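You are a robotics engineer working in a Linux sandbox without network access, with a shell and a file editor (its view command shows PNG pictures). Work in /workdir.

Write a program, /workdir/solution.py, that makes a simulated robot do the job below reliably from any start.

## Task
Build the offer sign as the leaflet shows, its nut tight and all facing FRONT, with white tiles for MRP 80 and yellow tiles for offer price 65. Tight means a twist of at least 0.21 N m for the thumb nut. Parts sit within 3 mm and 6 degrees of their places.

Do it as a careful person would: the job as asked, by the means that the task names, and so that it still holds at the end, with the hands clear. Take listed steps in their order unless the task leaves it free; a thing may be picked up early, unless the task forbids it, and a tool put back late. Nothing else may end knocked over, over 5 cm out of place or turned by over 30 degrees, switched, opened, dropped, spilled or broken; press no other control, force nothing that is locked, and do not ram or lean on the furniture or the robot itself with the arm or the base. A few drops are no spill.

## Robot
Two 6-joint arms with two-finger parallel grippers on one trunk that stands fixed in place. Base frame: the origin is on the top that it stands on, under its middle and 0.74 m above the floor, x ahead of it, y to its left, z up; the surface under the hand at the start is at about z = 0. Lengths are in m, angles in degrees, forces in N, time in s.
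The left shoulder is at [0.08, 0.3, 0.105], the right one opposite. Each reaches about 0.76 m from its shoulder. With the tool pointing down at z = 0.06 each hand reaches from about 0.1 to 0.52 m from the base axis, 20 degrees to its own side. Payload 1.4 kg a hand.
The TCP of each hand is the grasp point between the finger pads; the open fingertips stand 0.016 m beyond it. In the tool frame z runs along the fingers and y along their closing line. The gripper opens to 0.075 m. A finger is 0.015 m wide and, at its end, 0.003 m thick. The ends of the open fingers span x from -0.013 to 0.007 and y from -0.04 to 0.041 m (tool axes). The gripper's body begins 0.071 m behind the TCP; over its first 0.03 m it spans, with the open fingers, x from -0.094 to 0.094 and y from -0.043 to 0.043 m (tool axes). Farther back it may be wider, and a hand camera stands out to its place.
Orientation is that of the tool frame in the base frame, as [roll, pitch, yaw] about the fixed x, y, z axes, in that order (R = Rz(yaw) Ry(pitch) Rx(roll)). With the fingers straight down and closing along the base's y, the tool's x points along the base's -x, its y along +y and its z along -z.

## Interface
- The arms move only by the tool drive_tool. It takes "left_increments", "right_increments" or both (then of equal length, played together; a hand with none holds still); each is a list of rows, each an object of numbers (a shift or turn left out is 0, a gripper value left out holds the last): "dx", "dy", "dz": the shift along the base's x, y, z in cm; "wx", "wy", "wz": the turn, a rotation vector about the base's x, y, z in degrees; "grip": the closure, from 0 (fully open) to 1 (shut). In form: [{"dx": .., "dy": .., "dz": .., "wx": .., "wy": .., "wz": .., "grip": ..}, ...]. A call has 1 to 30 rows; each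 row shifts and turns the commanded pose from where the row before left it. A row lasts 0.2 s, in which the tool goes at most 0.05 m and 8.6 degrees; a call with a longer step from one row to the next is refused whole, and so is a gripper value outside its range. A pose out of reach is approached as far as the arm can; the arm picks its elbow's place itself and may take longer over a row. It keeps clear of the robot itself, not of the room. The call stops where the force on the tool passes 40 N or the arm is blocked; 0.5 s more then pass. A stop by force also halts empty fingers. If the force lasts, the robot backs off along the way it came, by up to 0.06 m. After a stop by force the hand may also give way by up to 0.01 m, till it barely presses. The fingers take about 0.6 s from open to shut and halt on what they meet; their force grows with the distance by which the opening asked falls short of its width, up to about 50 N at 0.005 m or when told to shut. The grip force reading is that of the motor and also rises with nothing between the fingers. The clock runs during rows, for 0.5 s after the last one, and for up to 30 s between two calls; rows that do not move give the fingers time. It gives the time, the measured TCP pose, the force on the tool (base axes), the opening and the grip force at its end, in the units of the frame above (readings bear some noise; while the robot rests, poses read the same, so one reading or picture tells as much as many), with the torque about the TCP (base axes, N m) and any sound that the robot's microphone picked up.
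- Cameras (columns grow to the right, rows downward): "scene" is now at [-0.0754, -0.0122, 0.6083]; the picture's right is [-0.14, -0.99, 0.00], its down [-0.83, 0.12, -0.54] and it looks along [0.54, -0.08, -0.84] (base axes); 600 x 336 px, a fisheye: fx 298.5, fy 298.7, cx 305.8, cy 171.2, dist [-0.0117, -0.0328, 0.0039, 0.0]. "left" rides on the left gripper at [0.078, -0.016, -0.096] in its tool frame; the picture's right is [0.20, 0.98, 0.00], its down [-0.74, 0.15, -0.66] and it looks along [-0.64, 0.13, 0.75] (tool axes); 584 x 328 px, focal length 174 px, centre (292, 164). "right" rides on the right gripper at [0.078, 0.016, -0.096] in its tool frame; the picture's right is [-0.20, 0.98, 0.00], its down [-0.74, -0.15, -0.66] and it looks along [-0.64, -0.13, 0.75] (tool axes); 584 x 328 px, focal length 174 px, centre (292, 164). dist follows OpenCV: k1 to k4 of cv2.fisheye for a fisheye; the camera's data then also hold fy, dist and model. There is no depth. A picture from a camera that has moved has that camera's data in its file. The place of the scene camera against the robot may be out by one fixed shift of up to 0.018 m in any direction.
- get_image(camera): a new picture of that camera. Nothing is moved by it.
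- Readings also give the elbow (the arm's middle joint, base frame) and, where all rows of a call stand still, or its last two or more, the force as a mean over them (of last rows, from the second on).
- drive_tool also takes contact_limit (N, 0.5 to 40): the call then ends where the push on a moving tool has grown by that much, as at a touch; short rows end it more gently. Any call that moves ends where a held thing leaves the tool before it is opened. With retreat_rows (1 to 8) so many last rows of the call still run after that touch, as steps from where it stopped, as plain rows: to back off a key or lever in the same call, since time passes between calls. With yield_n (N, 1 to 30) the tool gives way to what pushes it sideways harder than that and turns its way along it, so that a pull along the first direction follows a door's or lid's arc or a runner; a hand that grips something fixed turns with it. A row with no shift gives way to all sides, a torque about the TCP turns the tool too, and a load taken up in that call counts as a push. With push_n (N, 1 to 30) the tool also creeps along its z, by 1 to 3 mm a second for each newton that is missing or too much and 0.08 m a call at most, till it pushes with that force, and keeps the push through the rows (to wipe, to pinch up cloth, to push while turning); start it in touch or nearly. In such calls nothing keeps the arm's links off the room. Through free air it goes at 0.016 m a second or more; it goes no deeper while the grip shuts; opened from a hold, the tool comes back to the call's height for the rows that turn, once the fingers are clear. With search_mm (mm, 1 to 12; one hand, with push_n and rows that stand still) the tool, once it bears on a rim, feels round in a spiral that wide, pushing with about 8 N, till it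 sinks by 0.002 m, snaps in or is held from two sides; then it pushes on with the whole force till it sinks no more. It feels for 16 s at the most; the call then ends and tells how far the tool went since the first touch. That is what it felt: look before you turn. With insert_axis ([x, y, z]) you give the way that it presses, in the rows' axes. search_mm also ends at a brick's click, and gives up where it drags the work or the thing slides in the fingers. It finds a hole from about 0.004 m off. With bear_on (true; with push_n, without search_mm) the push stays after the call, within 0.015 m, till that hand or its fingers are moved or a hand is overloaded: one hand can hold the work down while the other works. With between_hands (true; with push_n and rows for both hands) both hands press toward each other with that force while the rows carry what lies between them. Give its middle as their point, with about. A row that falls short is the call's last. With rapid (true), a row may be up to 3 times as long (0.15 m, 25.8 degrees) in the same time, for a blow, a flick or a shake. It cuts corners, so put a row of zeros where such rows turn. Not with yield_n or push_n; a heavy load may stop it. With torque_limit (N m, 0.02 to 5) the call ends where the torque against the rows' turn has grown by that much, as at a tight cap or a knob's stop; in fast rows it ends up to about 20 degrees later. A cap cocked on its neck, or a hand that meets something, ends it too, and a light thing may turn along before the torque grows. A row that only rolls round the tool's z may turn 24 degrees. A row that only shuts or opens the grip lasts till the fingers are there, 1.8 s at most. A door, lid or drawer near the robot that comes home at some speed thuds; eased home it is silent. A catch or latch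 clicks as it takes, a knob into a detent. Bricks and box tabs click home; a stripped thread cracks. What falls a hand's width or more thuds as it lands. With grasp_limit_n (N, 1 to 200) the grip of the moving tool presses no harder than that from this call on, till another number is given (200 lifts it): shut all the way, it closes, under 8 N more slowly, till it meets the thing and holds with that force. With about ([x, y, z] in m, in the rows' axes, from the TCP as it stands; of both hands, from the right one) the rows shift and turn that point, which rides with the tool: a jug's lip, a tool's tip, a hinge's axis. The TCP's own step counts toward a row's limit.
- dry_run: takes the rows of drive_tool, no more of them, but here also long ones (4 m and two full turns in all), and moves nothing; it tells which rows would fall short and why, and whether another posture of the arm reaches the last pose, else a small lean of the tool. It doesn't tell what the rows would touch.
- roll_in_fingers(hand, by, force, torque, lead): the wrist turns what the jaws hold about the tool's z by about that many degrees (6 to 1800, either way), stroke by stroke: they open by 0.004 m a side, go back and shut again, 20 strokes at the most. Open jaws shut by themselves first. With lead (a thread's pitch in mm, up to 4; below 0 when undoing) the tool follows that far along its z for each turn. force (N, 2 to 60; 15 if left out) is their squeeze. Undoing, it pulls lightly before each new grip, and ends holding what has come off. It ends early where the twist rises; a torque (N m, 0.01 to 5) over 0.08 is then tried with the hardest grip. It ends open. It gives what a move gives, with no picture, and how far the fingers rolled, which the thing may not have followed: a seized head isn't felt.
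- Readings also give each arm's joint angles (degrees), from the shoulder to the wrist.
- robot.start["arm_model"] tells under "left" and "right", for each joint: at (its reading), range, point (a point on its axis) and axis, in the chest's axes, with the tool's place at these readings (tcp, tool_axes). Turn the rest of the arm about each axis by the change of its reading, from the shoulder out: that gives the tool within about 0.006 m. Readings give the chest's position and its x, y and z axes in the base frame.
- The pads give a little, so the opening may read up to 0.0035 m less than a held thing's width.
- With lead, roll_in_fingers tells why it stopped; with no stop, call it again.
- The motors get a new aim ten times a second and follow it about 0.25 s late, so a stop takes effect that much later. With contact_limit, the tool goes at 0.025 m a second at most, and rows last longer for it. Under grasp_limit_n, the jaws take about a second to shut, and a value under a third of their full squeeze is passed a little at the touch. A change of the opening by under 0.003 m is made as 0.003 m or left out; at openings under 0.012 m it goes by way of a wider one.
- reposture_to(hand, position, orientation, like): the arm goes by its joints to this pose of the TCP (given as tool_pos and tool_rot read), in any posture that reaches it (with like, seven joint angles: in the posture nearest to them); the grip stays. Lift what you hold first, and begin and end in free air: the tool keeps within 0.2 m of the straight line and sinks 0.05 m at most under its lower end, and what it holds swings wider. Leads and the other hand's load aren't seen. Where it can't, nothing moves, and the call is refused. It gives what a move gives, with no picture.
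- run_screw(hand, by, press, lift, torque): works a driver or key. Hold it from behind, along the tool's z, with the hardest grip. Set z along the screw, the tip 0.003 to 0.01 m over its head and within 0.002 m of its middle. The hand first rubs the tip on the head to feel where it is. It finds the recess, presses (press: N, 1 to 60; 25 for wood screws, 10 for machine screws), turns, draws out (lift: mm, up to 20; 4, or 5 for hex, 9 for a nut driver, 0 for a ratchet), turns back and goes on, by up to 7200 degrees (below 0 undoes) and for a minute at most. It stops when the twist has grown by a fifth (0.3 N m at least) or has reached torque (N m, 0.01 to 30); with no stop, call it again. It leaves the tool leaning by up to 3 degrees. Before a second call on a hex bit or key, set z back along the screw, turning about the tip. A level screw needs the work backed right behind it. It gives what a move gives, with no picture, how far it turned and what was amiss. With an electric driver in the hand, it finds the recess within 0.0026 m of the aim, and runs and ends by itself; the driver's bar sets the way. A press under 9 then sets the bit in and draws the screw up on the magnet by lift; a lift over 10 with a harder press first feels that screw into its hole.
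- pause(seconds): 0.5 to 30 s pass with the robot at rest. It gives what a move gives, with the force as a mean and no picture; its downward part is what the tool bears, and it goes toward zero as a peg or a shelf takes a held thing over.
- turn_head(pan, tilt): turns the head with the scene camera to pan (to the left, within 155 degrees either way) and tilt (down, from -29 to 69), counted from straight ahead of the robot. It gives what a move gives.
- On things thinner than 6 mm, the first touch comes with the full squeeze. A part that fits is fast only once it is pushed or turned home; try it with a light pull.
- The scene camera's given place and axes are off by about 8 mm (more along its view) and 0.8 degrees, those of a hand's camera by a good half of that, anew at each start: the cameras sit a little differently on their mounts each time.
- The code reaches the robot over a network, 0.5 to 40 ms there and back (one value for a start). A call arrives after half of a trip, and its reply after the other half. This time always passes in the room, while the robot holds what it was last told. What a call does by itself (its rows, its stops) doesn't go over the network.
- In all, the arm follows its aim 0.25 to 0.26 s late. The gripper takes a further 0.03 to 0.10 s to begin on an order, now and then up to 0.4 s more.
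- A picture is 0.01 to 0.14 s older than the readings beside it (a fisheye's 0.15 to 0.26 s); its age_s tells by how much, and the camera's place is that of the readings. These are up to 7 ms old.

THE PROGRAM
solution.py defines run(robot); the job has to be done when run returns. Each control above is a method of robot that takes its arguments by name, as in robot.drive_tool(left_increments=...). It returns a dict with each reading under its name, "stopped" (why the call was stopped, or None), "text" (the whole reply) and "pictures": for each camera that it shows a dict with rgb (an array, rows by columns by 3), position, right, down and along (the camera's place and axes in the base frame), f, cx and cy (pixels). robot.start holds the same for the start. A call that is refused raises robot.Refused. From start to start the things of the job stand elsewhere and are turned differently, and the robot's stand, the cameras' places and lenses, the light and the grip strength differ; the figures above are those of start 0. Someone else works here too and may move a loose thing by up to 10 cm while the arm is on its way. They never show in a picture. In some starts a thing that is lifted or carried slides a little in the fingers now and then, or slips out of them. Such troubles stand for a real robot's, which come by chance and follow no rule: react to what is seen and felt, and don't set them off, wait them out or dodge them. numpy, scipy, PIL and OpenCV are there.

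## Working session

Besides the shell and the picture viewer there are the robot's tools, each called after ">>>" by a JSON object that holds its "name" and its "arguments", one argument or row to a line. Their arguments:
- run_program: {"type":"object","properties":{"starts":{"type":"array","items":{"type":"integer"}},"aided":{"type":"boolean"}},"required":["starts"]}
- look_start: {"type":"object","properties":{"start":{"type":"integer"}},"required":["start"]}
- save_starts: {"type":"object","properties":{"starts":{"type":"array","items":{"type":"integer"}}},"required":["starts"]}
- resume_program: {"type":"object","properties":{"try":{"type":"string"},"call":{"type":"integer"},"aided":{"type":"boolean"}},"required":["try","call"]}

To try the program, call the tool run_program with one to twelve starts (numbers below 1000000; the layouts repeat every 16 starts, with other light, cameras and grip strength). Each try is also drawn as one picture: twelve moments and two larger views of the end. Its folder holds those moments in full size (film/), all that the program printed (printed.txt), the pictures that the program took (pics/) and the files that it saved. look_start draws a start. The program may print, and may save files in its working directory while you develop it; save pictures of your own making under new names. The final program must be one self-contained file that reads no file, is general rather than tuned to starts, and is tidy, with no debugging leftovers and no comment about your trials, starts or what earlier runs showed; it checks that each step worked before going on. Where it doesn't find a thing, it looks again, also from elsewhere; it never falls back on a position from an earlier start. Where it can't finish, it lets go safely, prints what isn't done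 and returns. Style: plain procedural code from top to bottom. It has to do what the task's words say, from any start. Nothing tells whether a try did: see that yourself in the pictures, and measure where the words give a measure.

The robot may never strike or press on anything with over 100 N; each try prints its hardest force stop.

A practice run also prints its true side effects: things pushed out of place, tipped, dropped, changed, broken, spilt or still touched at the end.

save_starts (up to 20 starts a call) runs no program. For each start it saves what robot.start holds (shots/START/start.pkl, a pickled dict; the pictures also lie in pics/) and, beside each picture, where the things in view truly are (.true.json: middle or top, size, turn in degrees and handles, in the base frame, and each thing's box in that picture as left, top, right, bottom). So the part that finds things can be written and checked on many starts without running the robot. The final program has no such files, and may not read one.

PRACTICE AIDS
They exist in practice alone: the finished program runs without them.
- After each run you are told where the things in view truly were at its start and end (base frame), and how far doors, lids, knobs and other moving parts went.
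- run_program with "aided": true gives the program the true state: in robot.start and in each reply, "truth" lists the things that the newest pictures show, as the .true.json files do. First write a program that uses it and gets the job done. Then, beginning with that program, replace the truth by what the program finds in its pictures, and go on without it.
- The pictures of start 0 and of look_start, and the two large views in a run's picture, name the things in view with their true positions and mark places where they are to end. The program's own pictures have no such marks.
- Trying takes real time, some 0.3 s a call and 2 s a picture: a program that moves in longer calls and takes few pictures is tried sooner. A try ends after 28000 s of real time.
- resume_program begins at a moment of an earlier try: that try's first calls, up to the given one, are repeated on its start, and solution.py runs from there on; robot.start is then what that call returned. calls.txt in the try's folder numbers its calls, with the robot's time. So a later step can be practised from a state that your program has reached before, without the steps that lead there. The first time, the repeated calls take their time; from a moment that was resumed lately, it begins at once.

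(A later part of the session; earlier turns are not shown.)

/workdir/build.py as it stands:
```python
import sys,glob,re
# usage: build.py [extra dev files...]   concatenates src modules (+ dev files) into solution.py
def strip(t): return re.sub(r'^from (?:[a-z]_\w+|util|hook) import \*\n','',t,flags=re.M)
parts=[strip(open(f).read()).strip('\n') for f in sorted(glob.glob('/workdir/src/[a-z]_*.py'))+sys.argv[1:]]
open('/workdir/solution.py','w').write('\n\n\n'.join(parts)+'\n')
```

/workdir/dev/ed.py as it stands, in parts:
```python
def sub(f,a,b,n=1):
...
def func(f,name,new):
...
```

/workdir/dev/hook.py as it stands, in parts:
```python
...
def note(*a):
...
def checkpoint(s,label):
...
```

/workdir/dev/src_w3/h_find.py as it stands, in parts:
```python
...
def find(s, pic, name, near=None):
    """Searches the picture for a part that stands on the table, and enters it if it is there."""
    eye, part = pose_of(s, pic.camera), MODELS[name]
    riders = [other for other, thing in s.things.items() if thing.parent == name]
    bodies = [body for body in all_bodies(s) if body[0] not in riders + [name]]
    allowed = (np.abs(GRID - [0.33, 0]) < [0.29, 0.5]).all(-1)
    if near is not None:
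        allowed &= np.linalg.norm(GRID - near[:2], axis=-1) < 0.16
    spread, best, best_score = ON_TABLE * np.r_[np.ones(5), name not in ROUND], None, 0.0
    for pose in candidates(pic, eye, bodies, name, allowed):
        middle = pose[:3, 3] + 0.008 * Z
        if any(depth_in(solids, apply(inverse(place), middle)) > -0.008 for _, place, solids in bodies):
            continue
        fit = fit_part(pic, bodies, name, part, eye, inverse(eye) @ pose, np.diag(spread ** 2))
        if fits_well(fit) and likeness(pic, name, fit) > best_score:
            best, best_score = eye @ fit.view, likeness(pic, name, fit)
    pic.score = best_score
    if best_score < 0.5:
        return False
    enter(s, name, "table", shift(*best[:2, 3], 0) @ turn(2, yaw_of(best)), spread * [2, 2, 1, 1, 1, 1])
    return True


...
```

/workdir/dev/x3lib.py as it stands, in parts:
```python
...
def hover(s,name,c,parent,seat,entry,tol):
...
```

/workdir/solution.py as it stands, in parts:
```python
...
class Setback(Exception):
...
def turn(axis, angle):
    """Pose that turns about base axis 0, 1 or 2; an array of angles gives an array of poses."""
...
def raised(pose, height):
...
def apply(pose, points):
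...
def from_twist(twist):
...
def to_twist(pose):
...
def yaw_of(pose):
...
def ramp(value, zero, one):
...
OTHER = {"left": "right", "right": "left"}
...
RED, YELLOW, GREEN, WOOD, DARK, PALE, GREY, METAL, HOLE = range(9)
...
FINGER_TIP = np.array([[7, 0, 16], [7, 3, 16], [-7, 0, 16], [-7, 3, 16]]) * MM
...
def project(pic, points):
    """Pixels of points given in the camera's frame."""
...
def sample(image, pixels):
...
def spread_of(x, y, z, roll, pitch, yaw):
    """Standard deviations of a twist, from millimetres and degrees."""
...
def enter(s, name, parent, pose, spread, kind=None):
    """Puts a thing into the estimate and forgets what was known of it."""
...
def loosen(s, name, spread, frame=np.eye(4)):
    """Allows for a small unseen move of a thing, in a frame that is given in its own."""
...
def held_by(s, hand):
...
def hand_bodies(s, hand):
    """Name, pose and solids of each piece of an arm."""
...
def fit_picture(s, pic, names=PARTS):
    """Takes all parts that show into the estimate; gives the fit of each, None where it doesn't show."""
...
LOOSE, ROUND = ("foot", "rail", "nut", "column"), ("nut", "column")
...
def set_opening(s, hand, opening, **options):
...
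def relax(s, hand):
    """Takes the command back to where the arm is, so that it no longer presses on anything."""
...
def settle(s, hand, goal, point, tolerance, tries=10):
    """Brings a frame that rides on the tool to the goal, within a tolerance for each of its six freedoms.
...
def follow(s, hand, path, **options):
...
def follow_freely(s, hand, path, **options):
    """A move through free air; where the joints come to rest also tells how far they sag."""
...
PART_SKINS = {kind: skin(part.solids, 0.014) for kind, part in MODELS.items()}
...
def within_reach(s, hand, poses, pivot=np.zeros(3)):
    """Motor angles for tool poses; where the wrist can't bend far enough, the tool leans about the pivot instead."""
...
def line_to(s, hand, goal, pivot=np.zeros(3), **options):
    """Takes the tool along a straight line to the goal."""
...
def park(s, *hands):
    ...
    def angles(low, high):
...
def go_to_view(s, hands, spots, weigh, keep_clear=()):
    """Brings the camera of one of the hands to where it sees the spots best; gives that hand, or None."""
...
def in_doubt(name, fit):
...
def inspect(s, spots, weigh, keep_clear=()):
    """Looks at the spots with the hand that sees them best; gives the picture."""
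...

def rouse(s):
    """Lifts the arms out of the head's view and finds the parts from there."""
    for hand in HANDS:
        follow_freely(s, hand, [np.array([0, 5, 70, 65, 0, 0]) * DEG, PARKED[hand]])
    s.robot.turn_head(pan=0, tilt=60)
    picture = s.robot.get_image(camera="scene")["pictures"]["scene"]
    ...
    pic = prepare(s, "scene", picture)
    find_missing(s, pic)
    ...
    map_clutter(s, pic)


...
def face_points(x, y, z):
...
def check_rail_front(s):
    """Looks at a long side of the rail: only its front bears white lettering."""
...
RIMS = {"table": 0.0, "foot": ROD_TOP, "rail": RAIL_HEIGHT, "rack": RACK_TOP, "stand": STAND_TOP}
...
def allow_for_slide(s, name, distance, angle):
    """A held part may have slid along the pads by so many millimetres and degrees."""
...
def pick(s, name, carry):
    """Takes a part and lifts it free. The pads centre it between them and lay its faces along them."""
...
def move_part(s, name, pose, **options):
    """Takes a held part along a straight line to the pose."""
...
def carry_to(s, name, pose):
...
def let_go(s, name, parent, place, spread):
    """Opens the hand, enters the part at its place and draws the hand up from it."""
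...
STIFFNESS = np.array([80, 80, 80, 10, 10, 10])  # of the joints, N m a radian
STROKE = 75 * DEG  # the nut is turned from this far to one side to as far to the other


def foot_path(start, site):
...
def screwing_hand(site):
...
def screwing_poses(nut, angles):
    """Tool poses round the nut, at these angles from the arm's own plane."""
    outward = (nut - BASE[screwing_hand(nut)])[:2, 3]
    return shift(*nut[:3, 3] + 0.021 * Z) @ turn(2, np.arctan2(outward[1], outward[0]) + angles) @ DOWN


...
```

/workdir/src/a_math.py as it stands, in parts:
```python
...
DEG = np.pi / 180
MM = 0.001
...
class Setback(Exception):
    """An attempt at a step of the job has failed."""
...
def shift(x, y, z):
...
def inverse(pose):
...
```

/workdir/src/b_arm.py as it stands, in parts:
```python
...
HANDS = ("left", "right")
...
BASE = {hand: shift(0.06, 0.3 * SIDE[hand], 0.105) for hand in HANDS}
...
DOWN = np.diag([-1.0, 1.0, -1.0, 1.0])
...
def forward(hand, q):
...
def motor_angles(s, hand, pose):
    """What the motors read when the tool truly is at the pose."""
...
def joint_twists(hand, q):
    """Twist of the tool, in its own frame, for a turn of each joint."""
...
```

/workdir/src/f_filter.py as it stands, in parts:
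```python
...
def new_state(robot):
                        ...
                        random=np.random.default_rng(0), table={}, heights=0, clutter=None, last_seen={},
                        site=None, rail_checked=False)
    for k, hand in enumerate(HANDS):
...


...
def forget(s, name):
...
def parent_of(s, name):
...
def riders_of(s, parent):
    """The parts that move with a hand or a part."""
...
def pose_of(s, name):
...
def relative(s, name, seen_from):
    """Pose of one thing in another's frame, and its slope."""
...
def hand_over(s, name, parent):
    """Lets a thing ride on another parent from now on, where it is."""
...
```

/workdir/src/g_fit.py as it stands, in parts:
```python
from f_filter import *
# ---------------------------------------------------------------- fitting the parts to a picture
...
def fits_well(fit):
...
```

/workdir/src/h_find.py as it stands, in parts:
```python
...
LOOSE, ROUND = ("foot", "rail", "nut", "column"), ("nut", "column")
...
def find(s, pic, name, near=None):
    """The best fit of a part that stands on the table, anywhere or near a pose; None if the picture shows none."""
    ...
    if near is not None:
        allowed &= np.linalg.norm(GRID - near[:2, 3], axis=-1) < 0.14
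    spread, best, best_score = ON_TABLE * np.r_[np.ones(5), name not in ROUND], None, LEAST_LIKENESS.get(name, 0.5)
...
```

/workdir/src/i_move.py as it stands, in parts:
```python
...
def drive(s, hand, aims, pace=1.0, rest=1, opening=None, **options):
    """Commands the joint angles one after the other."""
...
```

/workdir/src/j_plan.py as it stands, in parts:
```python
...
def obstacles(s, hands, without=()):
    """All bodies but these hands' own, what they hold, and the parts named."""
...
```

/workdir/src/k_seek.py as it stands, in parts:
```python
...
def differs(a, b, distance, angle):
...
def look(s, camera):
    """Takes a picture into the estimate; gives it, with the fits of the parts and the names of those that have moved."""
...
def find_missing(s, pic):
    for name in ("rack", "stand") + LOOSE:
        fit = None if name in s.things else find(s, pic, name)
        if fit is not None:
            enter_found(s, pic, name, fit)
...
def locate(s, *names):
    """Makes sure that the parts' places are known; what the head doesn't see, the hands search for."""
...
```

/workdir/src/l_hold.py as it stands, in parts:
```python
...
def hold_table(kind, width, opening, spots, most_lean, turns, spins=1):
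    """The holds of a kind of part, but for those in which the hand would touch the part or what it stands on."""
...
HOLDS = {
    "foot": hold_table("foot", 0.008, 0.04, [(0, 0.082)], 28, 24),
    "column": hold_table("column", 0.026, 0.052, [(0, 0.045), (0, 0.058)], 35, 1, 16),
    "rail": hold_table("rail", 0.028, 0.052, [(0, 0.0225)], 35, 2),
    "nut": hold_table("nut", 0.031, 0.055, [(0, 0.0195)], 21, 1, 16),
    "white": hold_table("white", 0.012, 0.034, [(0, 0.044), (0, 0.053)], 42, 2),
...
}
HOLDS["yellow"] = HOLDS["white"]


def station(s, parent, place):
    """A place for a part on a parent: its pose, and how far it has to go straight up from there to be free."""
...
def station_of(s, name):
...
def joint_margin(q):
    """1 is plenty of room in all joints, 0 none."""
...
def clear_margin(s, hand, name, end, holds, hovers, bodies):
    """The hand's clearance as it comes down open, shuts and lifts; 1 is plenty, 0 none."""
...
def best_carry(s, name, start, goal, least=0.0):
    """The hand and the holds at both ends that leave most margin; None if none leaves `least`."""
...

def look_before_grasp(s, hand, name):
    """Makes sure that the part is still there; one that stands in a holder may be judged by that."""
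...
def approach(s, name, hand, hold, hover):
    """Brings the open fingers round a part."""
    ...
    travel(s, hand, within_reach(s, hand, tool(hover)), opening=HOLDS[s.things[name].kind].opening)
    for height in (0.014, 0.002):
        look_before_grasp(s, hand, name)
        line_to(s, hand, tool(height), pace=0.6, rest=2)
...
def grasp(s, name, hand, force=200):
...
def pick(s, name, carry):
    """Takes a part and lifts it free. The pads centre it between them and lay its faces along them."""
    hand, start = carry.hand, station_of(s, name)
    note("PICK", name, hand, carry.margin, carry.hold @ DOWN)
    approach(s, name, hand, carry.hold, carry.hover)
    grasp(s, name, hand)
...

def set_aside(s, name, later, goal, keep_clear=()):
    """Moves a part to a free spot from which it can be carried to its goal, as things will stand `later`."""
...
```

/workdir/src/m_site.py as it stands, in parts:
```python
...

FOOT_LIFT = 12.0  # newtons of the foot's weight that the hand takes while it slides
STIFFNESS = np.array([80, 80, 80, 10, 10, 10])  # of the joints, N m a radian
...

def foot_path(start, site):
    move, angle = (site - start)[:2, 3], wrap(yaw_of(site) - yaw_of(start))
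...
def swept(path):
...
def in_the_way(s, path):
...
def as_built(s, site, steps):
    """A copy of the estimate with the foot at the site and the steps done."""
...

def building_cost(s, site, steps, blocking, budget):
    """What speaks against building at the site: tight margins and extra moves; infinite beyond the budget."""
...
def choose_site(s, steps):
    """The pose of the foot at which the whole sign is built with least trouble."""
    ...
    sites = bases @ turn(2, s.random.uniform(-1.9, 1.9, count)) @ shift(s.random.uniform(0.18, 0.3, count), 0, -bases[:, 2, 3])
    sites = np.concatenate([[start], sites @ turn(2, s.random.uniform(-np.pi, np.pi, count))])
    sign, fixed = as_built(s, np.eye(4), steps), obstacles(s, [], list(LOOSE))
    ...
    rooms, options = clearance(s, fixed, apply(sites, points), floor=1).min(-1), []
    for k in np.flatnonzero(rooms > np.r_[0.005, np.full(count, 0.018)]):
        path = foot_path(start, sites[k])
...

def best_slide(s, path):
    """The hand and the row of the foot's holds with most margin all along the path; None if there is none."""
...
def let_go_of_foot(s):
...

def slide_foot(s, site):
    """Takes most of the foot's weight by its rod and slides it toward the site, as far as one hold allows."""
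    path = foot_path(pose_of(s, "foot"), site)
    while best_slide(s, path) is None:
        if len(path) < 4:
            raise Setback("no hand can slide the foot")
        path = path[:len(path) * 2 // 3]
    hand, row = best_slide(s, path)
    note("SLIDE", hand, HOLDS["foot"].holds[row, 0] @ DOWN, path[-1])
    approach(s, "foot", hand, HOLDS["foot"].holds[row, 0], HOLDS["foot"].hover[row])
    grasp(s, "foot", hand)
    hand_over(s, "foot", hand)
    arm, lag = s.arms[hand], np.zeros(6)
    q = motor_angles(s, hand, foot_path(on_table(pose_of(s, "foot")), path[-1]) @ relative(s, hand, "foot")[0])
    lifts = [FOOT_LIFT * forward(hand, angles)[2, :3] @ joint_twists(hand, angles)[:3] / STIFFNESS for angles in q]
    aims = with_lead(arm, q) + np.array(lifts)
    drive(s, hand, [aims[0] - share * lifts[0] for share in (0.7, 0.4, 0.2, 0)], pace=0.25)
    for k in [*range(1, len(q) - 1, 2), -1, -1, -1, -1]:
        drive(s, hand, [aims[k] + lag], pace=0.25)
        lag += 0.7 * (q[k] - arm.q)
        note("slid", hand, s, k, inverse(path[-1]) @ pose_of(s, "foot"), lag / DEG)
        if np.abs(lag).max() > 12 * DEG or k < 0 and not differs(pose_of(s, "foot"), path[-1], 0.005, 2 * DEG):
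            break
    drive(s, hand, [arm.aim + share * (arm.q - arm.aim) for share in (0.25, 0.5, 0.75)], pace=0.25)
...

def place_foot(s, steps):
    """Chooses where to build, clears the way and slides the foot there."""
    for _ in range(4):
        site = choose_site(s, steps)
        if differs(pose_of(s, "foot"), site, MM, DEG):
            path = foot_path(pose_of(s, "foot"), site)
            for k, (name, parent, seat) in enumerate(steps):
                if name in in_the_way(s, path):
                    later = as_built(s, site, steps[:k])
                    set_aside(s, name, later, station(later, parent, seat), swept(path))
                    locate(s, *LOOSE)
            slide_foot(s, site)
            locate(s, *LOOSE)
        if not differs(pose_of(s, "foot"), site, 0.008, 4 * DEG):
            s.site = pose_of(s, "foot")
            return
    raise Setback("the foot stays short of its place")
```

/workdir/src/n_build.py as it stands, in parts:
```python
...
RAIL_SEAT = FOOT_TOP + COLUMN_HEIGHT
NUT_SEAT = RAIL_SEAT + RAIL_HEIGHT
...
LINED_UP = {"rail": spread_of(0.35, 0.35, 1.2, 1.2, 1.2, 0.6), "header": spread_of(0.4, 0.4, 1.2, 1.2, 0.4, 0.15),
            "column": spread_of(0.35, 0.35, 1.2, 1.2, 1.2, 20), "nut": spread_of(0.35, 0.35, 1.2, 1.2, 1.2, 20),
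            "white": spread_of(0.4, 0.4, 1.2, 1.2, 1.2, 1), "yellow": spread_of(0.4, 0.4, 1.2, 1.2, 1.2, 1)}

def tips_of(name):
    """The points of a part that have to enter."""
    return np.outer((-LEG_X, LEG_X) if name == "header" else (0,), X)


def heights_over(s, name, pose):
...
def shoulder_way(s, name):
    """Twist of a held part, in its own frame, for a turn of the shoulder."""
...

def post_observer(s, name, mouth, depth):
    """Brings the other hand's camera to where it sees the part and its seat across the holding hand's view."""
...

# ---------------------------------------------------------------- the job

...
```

```bash
cd /workdir/dev && python vw.py 23/13:115,117,385+23/12:491+23/2:271+23/3:277
```

```text
115 left foot:0.99 rail:0.97 rack:0.94 stan:1.00 nut:0.68 t3:0.61 t4:0.66 t5:0.85
117 right foot:0.97 rail:1.00 stan:0.96 head:0.84 colu:0.88
385 left rail:0.85 rack:0.92 t1:0.88 t3:0.58 t4:0.50 t5:0.83
491 left stan:1.00 head:0.17!
271 left foot:0.95 rail:0.99 rack:0.88 stan:0.75 head:0.56 nut:0.35! colu:0.85 t2:0.56 t3:0.71
277 right foot:0.83 rail:1.00 rack:1.00 stan:0.70 head:0.71 t3:0.71
```

View /workdir/v/a.png

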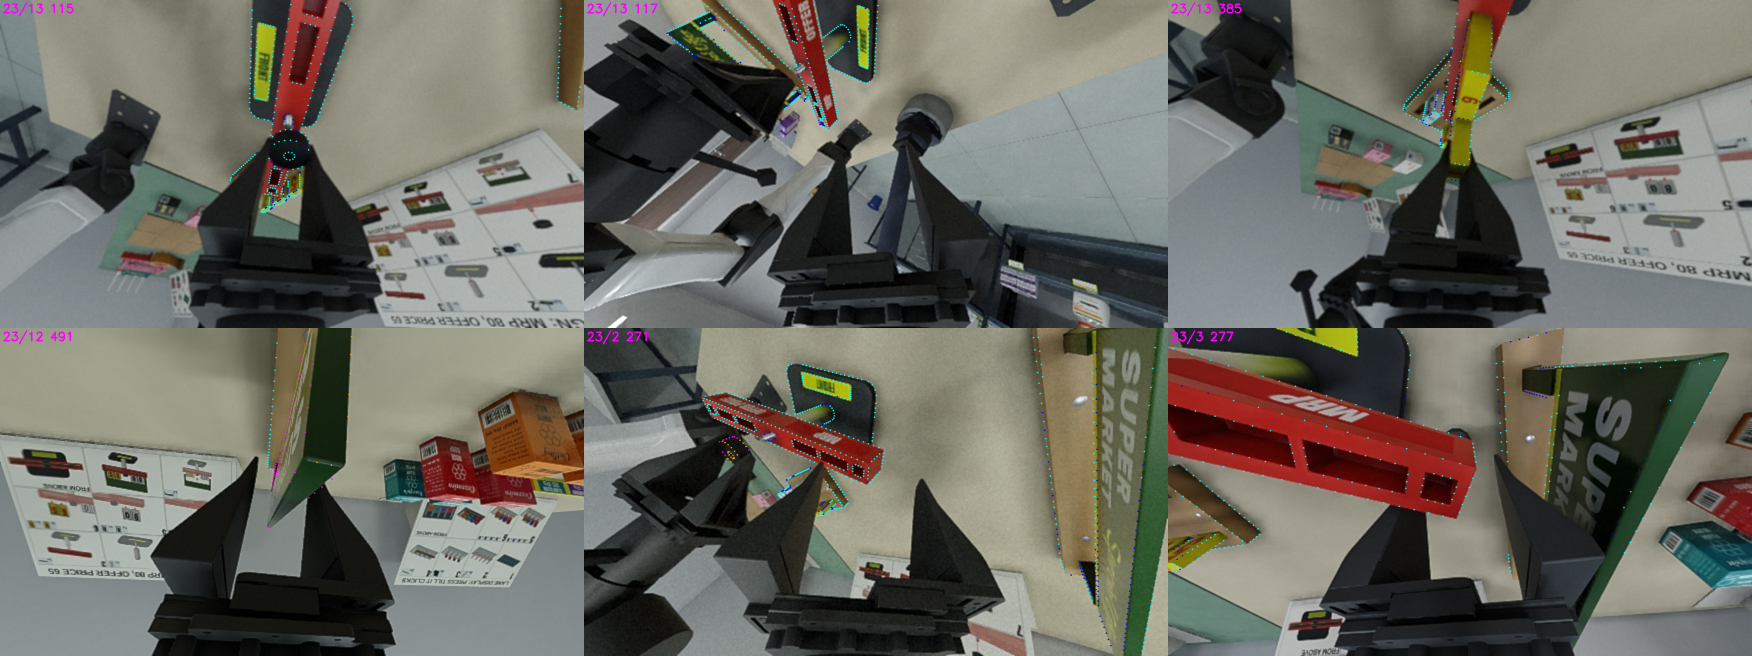

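```bash
cd /workdir/dev && cat ed.py && cat > e1.py <<'E'
from ed import *
# --- holds
func('l_hold','look_before_grasp','''def look_before_grasp(s, hand, name, first):
    """Makes sure that the part is still there. One in a holder stays put, so from close by it need not show."""
    loose = parent_of(s, name) == "table"
    for _ in range(2):
        pic = look(s, hand)
        if pic.doubtful and look(s, "scene").moved:
            raise Setback("something has been moved")
        fit = pic.fits[name]
        if fit is None or fits_well(fit) or not loose and (fit.share > 0.25 or not first):
            return
    if loose and not riders_of(s, name):
        forget(s, name)
    raise Setback(f"the {name} doesn't show where it was")
''')
sub('l_hold','''    for height in (0.014, 0.002):
        look_before_grasp(s, hand, name)''','''    for k, height in enumerate((0.014, 0.002)):
        look_before_grasp(s, hand, name, k == 0)''')
sub('l_hold','''HOLDS["yellow"] = HOLDS["white"]
''','''HOLDS["yellow"] = HOLDS["white"]
DRAG_HOLDS = {"foot": HOLDS["foot"], "rail": hold_table("rail", 0.028, 0.052, [(-0.06, 0.0225), (0.06, 0.0225)], 35, 2)}
''')
sub('l_hold','''    hand, start = carry.hand, station_of(s, name)
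''','''    hand, start = carry.hand, station_of(s, name)
    s.origin = s.things[name].parent, s.things[name].pose
''')
sub('l_hold','''def set_aside(s''','''def needs_detour(s, name, goal):
    """Whether a part would get to its goal much more easily from another spot on the table."""
    direct = best_carry(s, name, station_of(s, name), goal)
    least = direct.margin + 0.35 if direct else 0
    return least < 0.85 and best_carry(s, name, goal, goal, least) is not None


def set_aside(s''')
sub('f_filter','site=None, rail_checked=False','site=None, origin=None, rail_checked=False')
sub('k_seek','find(s, pic, name)\n        if fit is not None:','find(s, pic, name, s.last_seen.get(name))\n        if fit is not None:')
sub('h_find','axis=-1) < 0.14','axis=-1) < 0.16')
# --- site
func('m_site','building_cost','''def carry_cost(carry):
    return 2 * (1 - carry.margin) ** 2 + 0.2 * (carry.margin - carry.worth) if carry else np.inf


def building_cost(s, site, steps, blocking, budget):
    """What speaks against building at the site: tight margins and extra moves; infinite beyond the budget."""
    t, total = as_built(s, site, steps), 0.0
    for name, parent, seat in reversed(steps):
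        goal, cost = station(t, parent, seat), np.inf
        least = max(1 - np.sqrt(max(budget - total, 0) / 2), 0.1)
        if name not in blocking:
            t.things[name] = s.things[name]
            cost = carry_cost(best_carry(t, name, station_of(t, name), goal, least))
        if name in LOOSE and cost > 0.8:
            cost = min(cost, carry_cost(best_carry(t, name, goal, goal, least)) + 0.6 * (name not in blocking))
        total += cost
        if total == np.inf:
            break
        if name in blocking:
            del t.things[name]
    return total
''')
sub('m_site','sites = np.concatenate([[start], sites @','sites = np.concatenate([[start, start if s.site is None else s.site], sites @')
sub('m_site','np.full(count, 0.018)','np.full(count + 1, 0.018)')
func('m_site','best_slide','''def best_drag(s, name, path):
    """The hand and the row of the part's holds with most margin all along the path; None if there is none."""
    kind, options = DRAG_HOLDS[name], []
    bodies = obstacles(s, HANDS, [name] + riders_of(s, name))
    for hand in HANDS:
        q = motor_angles(s, hand, path[:, None] @ kind.holds[:, 0])
        margins = joint_margin(q).min(0)
        dislike = kind.dislike + np.nan_to_num(np.abs(q[..., 4:]) @ [0.3, 0.06]).max(0)
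        dislike = dislike + np.linalg.norm((path - BASE[hand])[:, :2, 3], axis=1).max() * 2
        rows = np.argsort(dislike - margins)[:12]
        rooms = [clear_margin(s, hand, name, station(s, "table", pose), kind.holds[rows, 0], kind.hover[rows], bodies)
                 for pose in path[[0, len(path) // 2, -1]]]
        margins = np.minimum(margins[rows], np.min(rooms, 0))
        options += [(margin - dislike[row], hand, row) for margin, row in zip(margins, rows) if margin > 0.3]
    return max(options)[1:] if options else None


def take_for_drag(s, name, goal):
    """Grips a part that is to be moved level toward the goal; gives the hand and how far this one hold will do."""
    path = level_path(pose_of(s, name), goal)
    while best_drag(s, name, path) is None:
        if len(path) < 4:
            raise Setback(f"no hand can shift the {name}")
        path = path[:len(path) * 2 // 3]
    hand, row = best_drag(s, name, path)
    note("SLIDE", hand, DRAG_HOLDS[name].holds[row, 0] @ DOWN, path[-1])
    approach(s, name, hand, DRAG_HOLDS[name].holds[row, 0], DRAG_HOLDS[name].hover[row])
    grasp(s, name, hand)
    hand_over(s, name, hand)
    return hand, path[-1]
''')
func('m_site','slide_foot','''def slide_foot(s, site):
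    """Takes most of the foot's weight by its rod and slides it toward the site."""
    hand, end = take_for_drag(s, "foot", site)
    arm, hold, lag = s.arms[hand], relative(s, hand, "foot")[0], np.zeros(3)
    path = level_path(pose_of(s, "foot"), end)

    def aim(pose, lift):
        q = motor_angles(s, hand, shift(*lag) @ pose @ hold)
        lead = arm.sticks.mean(0) + np.diff(arm.sticks, axis=0)[0] / 2 * np.clip((q - arm.q) / (0.5 * DEG), -1, 1)
        return q + lead + lift * forward(hand, q)[2, :3] @ joint_twists(hand, q)[:3] / STIFFNESS

    drive(s, hand, [aim(path[0], share * FOOT_LIFT) for share in (0.3, 0.6, 0.8, 1)], pace=0.25)
    for k in [*range(1, len(path) - 1), -1, -1, -1, -1]:
        drive(s, hand, [aim(path[k], FOOT_LIFT)], pace=0.25)
        lag += 0.5 * (path[k] - pose_of(s, "foot"))[:3, 3] * [1, 1, 0]
        note("slid", hand, s, k, inverse(path[k]) @ pose_of(s, "foot"), lag * 1e3)
        if np.linalg.norm(lag) > 0.03 or k < 0 and not differs(pose_of(s, "foot"), end, 0.004, 2 * DEG):
            break
    drive(s, hand, [arm.aim + share * (arm.q - arm.aim) for share in (0.25, 0.5, 0.75)], pace=0.25)
    let_go_of_foot(s)
    look(s, hand)
    note("foot", "foot", s, inverse(end) @ pose_of(s, "foot"))
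''')
func('m_site','place_foot','''def place_foot(s, steps):
    """Chooses where to build, clears the way and slides the foot there."""
    for _ in range(6):
        site = s.site = choose_site(s, steps)
        if differs(pose_of(s, "foot"), site, MM, DEG):
            path = level_path(pose_of(s, "foot"), site)
            for k, (name, parent, seat) in enumerate(steps):
                if name in in_the_way(s, path):
                    later = as_built(s, site, steps[:k])
                    set_aside(s, name, later, station(later, parent, seat), swept(path))
                    locate(s, *LOOSE)
            slide_foot(s, site)
            locate(s, *LOOSE)
        if foot_is_placed(s):
            return
    raise Setback("the foot stays short of its place")


def foot_is_placed(s):
    return s.site is not None and not differs(pose_of(s, "foot"), s.site, 0.008, 4 * DEG)
''')
import re
t=open('/workdir/src/m_site.py').read().replace('foot_path','level_path').replace('FOOT_LIFT = 12.0','FOOT_LIFT = 13.5'); open('/workdir/src/m_site.py','w').write(t)
E
python e1.py
```

```text
def sub(f,a,b,n=1):
    f='/workdir/src/'+f if '/' not in f else f
    t=open(f).read(); assert a in t,(f,a); open(f,'w').write(t.replace(a,b) if n==0 else t.replace(a,b,n))
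def func(f,name,new):
    import re
    f='/workdir/src/'+f if '/' not in f else f
    t=open(f).read(); m=re.search(r'^def '+name+r'\(.*?(?=\n\n\n|\n*\Z)',t,flags=re.M|re.S); assert m,name
    open(f,'w').write(t[:m.start()]+new.strip('\n')+t[m.end():])Traceback (most recent call last):
  File "/workdir/dev/e1.py", line 3, in <module>
    func('l_hold','look_before_grasp','''def look_before_grasp(s, hand, name, first):
    ~~~~^^^^^^^^^^^^^^^^^^^^^^^^^^^^^^^^^^^^^^^^^^^^^^^^^^^^^^^^^^^^^^^^^^^^^^^^^^^^^
        """Makes sure that the part is still there. One in a holder stays put, so from close by it need not show."""
        ^^^^^^^^^^^^^^^^^^^^^^^^^^^^^^^^^^^^^^^^^^^^^^^^^^^^^^^^^^^^^^^^^^^^^^^^^^^^^^^^^^^^^^^^^^^^^^^^^^^^^^^^^^^^
    ...<10 lines>...
        raise Setback(f"the {name} doesn't show where it was")
        ^^^^^^^^^^^^^^^^^^^^^^^^^^^^^^^^^^^^^^^^^^^^^^^^^^^^^^
    ''')
    ^^^^
  File "/workdir/dev/ed.py", line 7, in func
    t=open(f).read(); m=re.search(r'^def '+name+r'\(.*?(?=\n\n\n|\n*\Z)',t,flags=re.M|re.S); assert m,name
      ~~~~^^^
FileNotFoundError: [Errno 2] No such file or directory: '/workdir/src/l_hold'
```

```bash
cd /workdir/dev && sed -i "s#f='/workdir/src/'+f if '/' not in f else f#f='/workdir/src/'+f.replace('.py','')+'.py' if '/' not in f else f#" ed.py && python e1.py && cat > e2.py <<'E'
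from ed import *
t=open('/workdir/src/n_build.py').read()
head=t[:t.index('def post_observer')]
body='''def post_observer(s, name, mouth, depth, shunned):
    """Brings the other hand's camera to where it sees the part and its seat across the holding hand's view.

    Lines of sight near the shunned ones count for little. Gives the cameras to work with.
    """
    hand = parent_of(s, name)
    along = sight_of(s, hand, mouth)
    points = PART_SKINS[s.things[name].kind]
    spots = np.vstack([apply(pose_of(s, name), points[::len(points) // 12 + 1]), apply(mouth, np.repeat(tips_of(name), 6, 0))])
    coming = [(label, raised(pose, height), solids) for label, pose, solids in hand_bodies(s, hand)
              for height in (0.05, -depth / 2, -depth - 0.015)]

    def across(sight):
        fresh = np.prod([ramp(sight @ old, 1.02, 0.8) for old in shunned], axis=0)
        return fresh * np.linalg.norm(np.cross(sight, along), axis=1) * from_aside(sight) * ramp(-sight[:, 2], 0, 0.45)

    if go_to_view(s, [OTHER[hand]], spots, across, coming) is None:
        return [hand]
    shunned.append(sight_of(s, OTHER[hand], mouth))
    return [hand, OTHER[hand]]


def sight_of(s, hand, pose):
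    line = (pose - pose_of(s, hand + " camera"))[:3, 3]
    return line / np.linalg.norm(line)


def see_in_hand(s, name, parent, cameras, wanted, slides):
    """Looks how a held part lies to its seat; gives the number of cameras that show it well.

    Till that is the number wanted, more and more slide in the fingers is allowed for.
    """
    for distance, angle in slides:
        allow_for_slide(s, name, distance, angle)
        fits = [look(s, camera).fits for camera in cameras]
        count = sum(fits_well(fit[name]) for fit in fits)
        if count >= wanted:
            break
    seats = [fit[parent] for fit in fits if fit[parent] is not None]
    if seats and max(fit.share for fit in seats) < 0.3:
        raise Setback(f"the {parent} isn't where it was")
    return count


def line_up(s, name, parent, mouth, cameras, wanted):
    """Sets the part just over the mouth, where a dip of the shoulder alone takes it in."""
    thing = s.things[name]

    def goal():
        way = shoulder_way(s, name)
        lowest = (way[2] + np.cross(way[3:], tips_of(name))[:, 2]).max()
        return pose_of(s, parent) @ mouth @ from_twist(0.003 * way / lowest)

    move_part(s, name, raised(goal(), 0.002), pace=0.5, rest=2)
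    for attempt in range(4):
        settle(s, thing.parent, goal(), thing.pose, LINED_UP[thing.kind])
        wanted = see_in_hand(s, name, parent, cameras, wanted, SLIDES[:3])
        if not wanted:
            raise Setback(f"the {name} can't be made out in the fingers")
        off = to_twist(inverse(goal()) @ pose_of(s, name))
        note("lined", name, off, s)
        if attempt and (np.abs(off) < 1.3 * LINED_UP[thing.kind]).all():
            return
    settle(s, thing.parent, goal(), thing.pose, LINED_UP[thing.kind])


def dip(s, name, mouth, depth):
    """Lowers a part by the shoulder alone: while the other joints stick, it keeps its line."""
    hand = parent_of(s, name)
    arm, sink = s.arms[hand], -(heights_over(s, name, mouth).mean() + depth) / shoulder_way(s, name)[2]
    shoulder = np.eye(6)[1] * (sink + arm.sticks[1, 1] - arm.sticks[:, 1].mean())
    drive(s, hand, [arm.q + arm.sticks.mean(0) + share * shoulder for share in (0.4, 0.6, 0.8, 1)], rest=3)
    note("dip", hand, inverse(mouth) @ pose_of(s, name), s)


def lower(s, name, mouth, depth):
    """Lets a part that has entered down till it is on its seat or catches."""
    while heights_over(s, name, mouth).max() > -depth + 0.0015:
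        height = heights_over(s, name, mouth).mean()
        aim = max(height - (0.009 if height > -0.02 else 0.025), -depth - 0.003)
        move_part(s, name, raised(mouth, aim), pace=0.3, rest=3)
        note("lower", parent_of(s, name), aim * 1e3, inverse(mouth) @ pose_of(s, name), s)
        if height - heights_over(s, name, mouth).mean() < max(0.3 * (height - aim), MM):
            return


def confirm(s, name, cameras):
    """Makes sure that a part shows where it has been put; if it doesn't, it counts as lost."""
    if any([fits_well(look(s, camera).fits[name]) for camera in cameras]):
        return
    for weigh in (from_aside, from_above):
        if fits_well(inspect(s, apply(pose_of(s, name), PART_SKINS[s.things[name].kind]), weigh).fits[name]):
            return
    forget(s, name)
    raise Setback(f"the {name} isn't where it was put")


def insert(s, name, parent, seat):
    """Takes a held part into its seat and lets go of it. Where it catches on the way, it is lined up there anew."""
    def mouth():
        return pose_of(s, parent) @ raised(seat, depth)

    hand, depth, ledge, shunned = parent_of(s, name), RIMS[parent] - seat[2, 3], 0.0, []
    park(s, OTHER[hand])
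    carry_to(s, name, raised(mouth(), 0.018))
    see_in_hand(s, name, parent, [hand], 1, SLIDES[1:3])
    for attempt in range(6):
        if attempt % 3 == 0:
            cameras = post_observer(s, name, mouth(), depth, shunned)
            count = see_in_hand(s, name, parent, cameras, 1, SLIDES[1:])
        if attempt == 0 and count < len(cameras) and name != "nut":
            cameras = post_observer(s, name, mouth(), depth, shunned)
            count = see_in_hand(s, name, parent, cameras, 1, SLIDES[1:])
        line_up(s, name, parent, raised(seat, depth + ledge), cameras, max(count, 1))
        checkpoint(s, f"{name[-3:].strip()}{attempt}".replace(" ", ""))
        dip(s, name, raised(mouth(), ledge), min(0.0055, depth + ledge))
        allow_for_slide(s, name, 1.5, 1.5)
        look(s, cameras[-1])
        if heights_over(s, name, mouth()).max() < ledge - 0.002:
            lower(s, name, mouth(), depth)
        heights = heights_over(s, name, mouth())
        if heights.max() < -depth + 0.003:
            break
        note("NOT IN", name, heights * 1e3)
        ledge = heights.max() if heights.max() < -0.008 and attempt % 3 < 2 else 0.0
        move_part(s, name, raised(pose_of(s, name), ledge + 0.007 - heights.min()), pace=0.3)
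    else:
        raise Setback(f"the {name} doesn't go in")
    let_go(s, name, parent, seat, spread_of(0.5, 0.5, 2, 1.5, 0.7, 1.5 * (name not in ROUND)))
    loosen(s, "foot", spread_of(0.5, 0.5, 0, 0, 0, 0.4))
    confirm(s, name, cameras[::-1])
    note("placed", name, inverse(seat) @ s.things[name].pose, s)


def is_seated(s, name, parent, seat):
    """The rail's turn about the rod is left to be set when the nut is on."""
    if parent_of(s, name) != parent:
        return False
    off = to_twist(inverse(seat) @ s.things[name].pose)
    return (np.abs(off) < spread_of(2.5, 2.5, 2.2, 5, 3, 3 if parent == "rail" else 360)).all()


def clear_the_way(s, steps):
    """Gets the foot, and the parts of the next two steps, to where they can be worked with."""
    if parent_of(s, "rail") != "foot" and not foot_is_placed(s):
        locate(s, *LOOSE)
        if not s.rail_checked:
            check_rail_front(s)
            park(s, *HANDS)
        place_foot(s, steps)
    for k, (name, parent, seat) in enumerate(steps[:2]):
        if parent_of(s, name) == "table" and name in LOOSE:
            if name == "rail" and not s.rail_checked:
                check_rail_front(s)
            later = as_built(s, pose_of(s, "foot"), steps[:k])
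            if needs_detour(later, name, station(later, parent, seat)):
                set_aside(s, name, later, station(later, parent, seat))
                locate(s, name)


def mount(s, steps):
    """Does the first of the steps: fetches the part and seats it."""
    name, parent, seat = steps[0]
    if parent_of(s, name) not in HANDS:
        locate(s, "foot", name)
        if is_seated(s, name, parent, seat):
            return
        clear_the_way(s, steps)
        carry = best_carry(s, name, station_of(s, name), station(s, parent, seat))
        if carry is None:
            raise Setback(f"no hand can take the {name} to its seat")
        pick(s, name, carry)
    insert(s, name, parent, seat)
    if not is_seated(s, name, parent, seat):
        raise Setback(f"the {name} doesn't sit right")


# ---------------------------------------------------------------- the nut

NUT_PITCH = 0.00125
SNUG, TIGHT = 0.22, 0.52  # readings of the twist; about 0.1 N m of them is the wrist's own friction
SQUARE = 1.2 * DEG  # the most by which the rail may be turned against the foot


def fingertip_height(s, hand):
    tips = FINGER_TIP + [0, s.arms[hand].width / 2, 0]
    return apply(pose_of(s, hand), np.vstack([tips, tips * [1, -1, 1]]))[:, 2].min()


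def reach_for_nut(s):
    """Brings the open fingers round the nut on the rod; gives the hand, and the sag that it has to allow for."""
    nut = pose_of(s, "nut")
    approach(s, "nut", screwing_hand(nut), inverse(nut) @ screwing_poses(nut, STROKE), 0.04)
    return SimpleNamespace(hand=screwing_hand(nut), sag=0.0)


def turn_nut(s, grip, angles, force, limit):
    """One stroke through the angles, with the fingertips clear of the rail; tells whether the twist reached the limit."""
    def way(start, end):
        steps = np.linspace(start, end, int(abs(end - start) / (6 * DEG)) + 2)[1:]
        return within_reach(s, hand, screwing_poses(raised(pose_of(s, "nut"), grip.sag), steps))

    hand, nut = grip.hand, s.things["nut"]
    follow_freely(s, hand, way(-s.arms[hand].q[5], angles[0]))
    for _ in range(3):
        low = pose_of(s, "nut")[2, 3] + FINGERTIP_RISE - fingertip_height(s, hand)
        grip.sag += 0.7 * low
        if abs(low) > 0.0015:
            follow(s, hand, way(angles[0], angles[0]), rest=2)
        else:
            break
    grasp(s, "nut", hand, force)
    for start, end in zip(angles, angles[1:]):
        follow(s, hand, way(start, end), rest=2)
        twist = abs(s.reading[hand + "_ft_torque"][2])
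        if twist > limit:
            break
    note("stroke", hand, end / DEG, twist, s, (fingertip_height(s, hand) - pose_of(s, "nut")[2, 3]) * 1e3, grip.sag * 1e3)
    nut.pose[2, 3] = max(nut.pose[2, 3] + NUT_PITCH * (end - angles[0]) / (2 * np.pi), NUT_SEAT)
    relax(s, hand)
    set_opening(s, hand, 0.046)
    return twist > limit


def find_rail_turn(s):
    """Seeks the rail at all angles to which the nut may have dragged it, and enters it there."""
    park(s, *HANDS)
    pic, yaws = look(s, "scene"), yaw_of(s.things["rail"].pose) + np.arange(-130, 46) * DEG
    points = apply(turn(2, yaws), face_points(np.linspace(-0.13, 0.13, 27), 0, NUT_SEAT - 0.004))
    red = sample(pic.maps[..., RED], project(pic, apply(relative(s, "foot", pic.camera)[0], points))).mean(1)
    yaw = yaws[ndimage.uniform_filter1d(red, 15).argmax()]
    enter(s, "rail", "foot", shift(0, 0, RAIL_SEAT) @ turn(2, yaw), spread_of(0.5, 0.5, 0.3, 0.3, 0.3, 3))
    note("rail turn", yaw / DEG, red.max())
    if not fits_well(fit_picture(s, pic, ["rail"])["rail"]):
        raise Setback("the rail can't be made out on the rod")


def leave_nut(s, grip):
    """Draws the hand up, and looks how high the nut sits and how the rail is turned."""
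    enter(s, "nut", "foot", s.things["nut"].pose, spread_of(0.2, 0.2, 2, 0.3, 0.3, 0))
    loosen(s, "foot", spread_of(1, 1, 0, 0, 0, 1.5))
    loosen(s, "rail", spread_of(0, 0, 0, 0, 0, 2))
    line_to(s, grip.hand, raised(pose_of(s, grip.hand), 0.035), pace=0.6, rest=2)
    if in_doubt("rail", look(s, grip.hand).fits["rail"]):
        find_rail_turn(s)
    inspect(s, apply(pose_of(s, "nut"), PART_SKINS["nut"]), from_aside)
    note("nut", "nut", s.things["nut"].pose, s.things["rail"].pose, s)


def rail_is_square(s):
    return abs(yaw_of(s.things["rail"].pose)) < SQUARE


def square_rail(s):
    """Turns the rail about the rod to face the foot's front, having slackened the nut."""
    if s.things["nut"].pose[2, 3] < NUT_SEAT + 0.002:
        grip = reach_for_nut(s)
        turn_nut(s, grip, np.array([-STROKE, STROKE]), 200, np.inf)
        leave_nut(s, grip)
    for _ in range(5):
        if rail_is_square(s):
            return
        hand, end = take_for_drag(s, "rail", pose_of(s, "rail") @ turn(2, -yaw_of(s.things["rail"].pose)))
        hold = relative(s, hand, "rail")[0]
        follow(s, hand, within_reach(s, hand, level_path(pose_of(s, "rail"), end)[1:] @ hold), pace=0.3, rest=2)
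        settle(s, hand, end, inverse(hold), spread_of(1, 1, 2, 2, 2, 0.4))
        let_go_of_rail(s)
        look(s, hand)
        note("squared", "rail", s.things["rail"].pose, s)
    raise Setback("the rail doesn't get square")


def let_go_of_rail(s):
    yaw = yaw_of(relative(s, "rail", "foot")[0])
    let_go(s, "rail", "foot", shift(0, 0, RAIL_SEAT) @ turn(2, yaw), spread_of(0.5, 0.5, 0.3, 0.3, 0.3, 3))


def tighten_nut(s):
    """Runs the nut down in a light grip, then draws it tight in the hardest one."""
    if not rail_is_square(s):
        square_rail(s)
    grip = reach_for_nut(s)
    for _ in range(22):
        if turn_nut(s, grip, np.linspace(STROKE, -STROKE, 4), 20, SNUG):
            break
    tight = any(turn_nut(s, grip, np.arange(40, -41, -4) * DEG, 200, TIGHT) for _ in range(3))
    leave_nut(s, grip)
    if not tight or s.things["nut"].pose[2, 3] > NUT_SEAT + 0.002:
        raise Setback("the nut isn't tight on the rail")
    if not rail_is_square(s):
        raise Setback("the rail has turned with the nut")


'''
tail=t[t.index('# ---------------------------------------------------------------- the job'):]
head=head.replace('\n\n\ndef tips_of','\nSLIDES = ((0.3, 0.3), (2, 3), (6, 10), (15, 25))  # of a part in the fingers: millimetres and degrees\n\n\ndef tips_of')
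open('/workdir/src/n_build.py','w').write(head+body+tail)
sub('k_seek','def rouse(s)','def from_aside(sight):\n    return np.hypot(sight[:, 0], sight[:, 1])\n\n\ndef rouse(s)')
sub('m_site','0.021 * Z','(FINGERTIP_RISE + 0.016) * Z')
sub('m_site','to as far to the other\n','to as far to the other\nFINGERTIP_RISE = 0.006  # over the nut\'s underside, while it is turned\n')
sub('n_build','''            let_go_of_foot(s)
        if not held_by''','''            let_go_of_foot(s)
        if held_by(s, hand) == "rail" and parent_of(s, "nut") == "foot":
            let_go_of_rail(s)
        if not held_by''')
E
python e2.py && cd .. && python build.py dev/hook.py && python -c "import solution" && python -m pyflakes solution.py 2>/dev/null | head; cat dev/s1.py
```

```text
from util import *
os.environ['V']='1'
print({k:v.holds.shape for k,v in HOLDS.items()})
steps=[("column", "foot", shift(0, 0, FOOT_TOP)), ("rail", "foot", shift(0, 0, RAIL_SEAT)),("nut", "foot", shift(0, 0, THREAD_START))]
steps += [(name, "rail", shift(x, 0, SLOT_FLOOR)) for name, x in zip(['tile 2','tile 0','tile 4','tile 3'], SLOT_X)]+[("header", "rail", shift(0, 0, SLOT_FLOOR))]
for k in map(int,sys.argv[1].split(',')):
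    run=('18/%d' if k<4 else '19/%d')%(k+16)
    L=load(run); it=[i for i in L if i['name']=='get_image'][0]; s=state(it); c,p=picture(it); TP={}
    for i in L: TP.update(truth_poses(i['reply'].get('truth')))
    os.environ['V']=''
    enter(s, "scene camera", "table", given_eye(p), spread_of(10, 10, 14, 0.8, 0.8, 0.8)); pic=prepare(s,c,p); find_missing(s,pic); fit_picture(s, pic, ("rack", "stand") + LOOSE); map_clutter(s,pic)
    if 'column' not in s.things: enter(s,'column','table',TP['column'],np.zeros(6))
    if pose_of(s,'rail')[:2,0]@TP['rail'][:2,0]<0: turn_round(s,'rail')
    os.environ['V']='1' if len(sys.argv)>2 else ''; t0=time.time()
    try: site=choose_site(s,steps)
    except Setback as e: print(k,e,time.time()-t0); continue
    path=foot_path(pose_of(s,'foot'),site); out=f"{k}: foot {(to_twist(pose_of(s,'foot'))*U)[[0,1,5]].round()} site {(to_twist(site)*U)[[0,1,5]].round()} {time.time()-t0:.0f}s way {in_the_way(s,path)} slide {best_slide(s,path) and best_slide(s,path)[0]} |"
    for j,(name,parent,seat) in enumerate(steps):
        t=as_built(s,site,steps[:j]); c=best_carry(t,name,station_of(t,name),station(t,parent,seat))
        out+=f" {name[:3]}:"+(f"{c.hand[0]}{c.margin:.1f}/{np.degrees(np.arccos(-c.hold[2,2])):.0f}" if c else '-')
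    print(out,flush=True)
```

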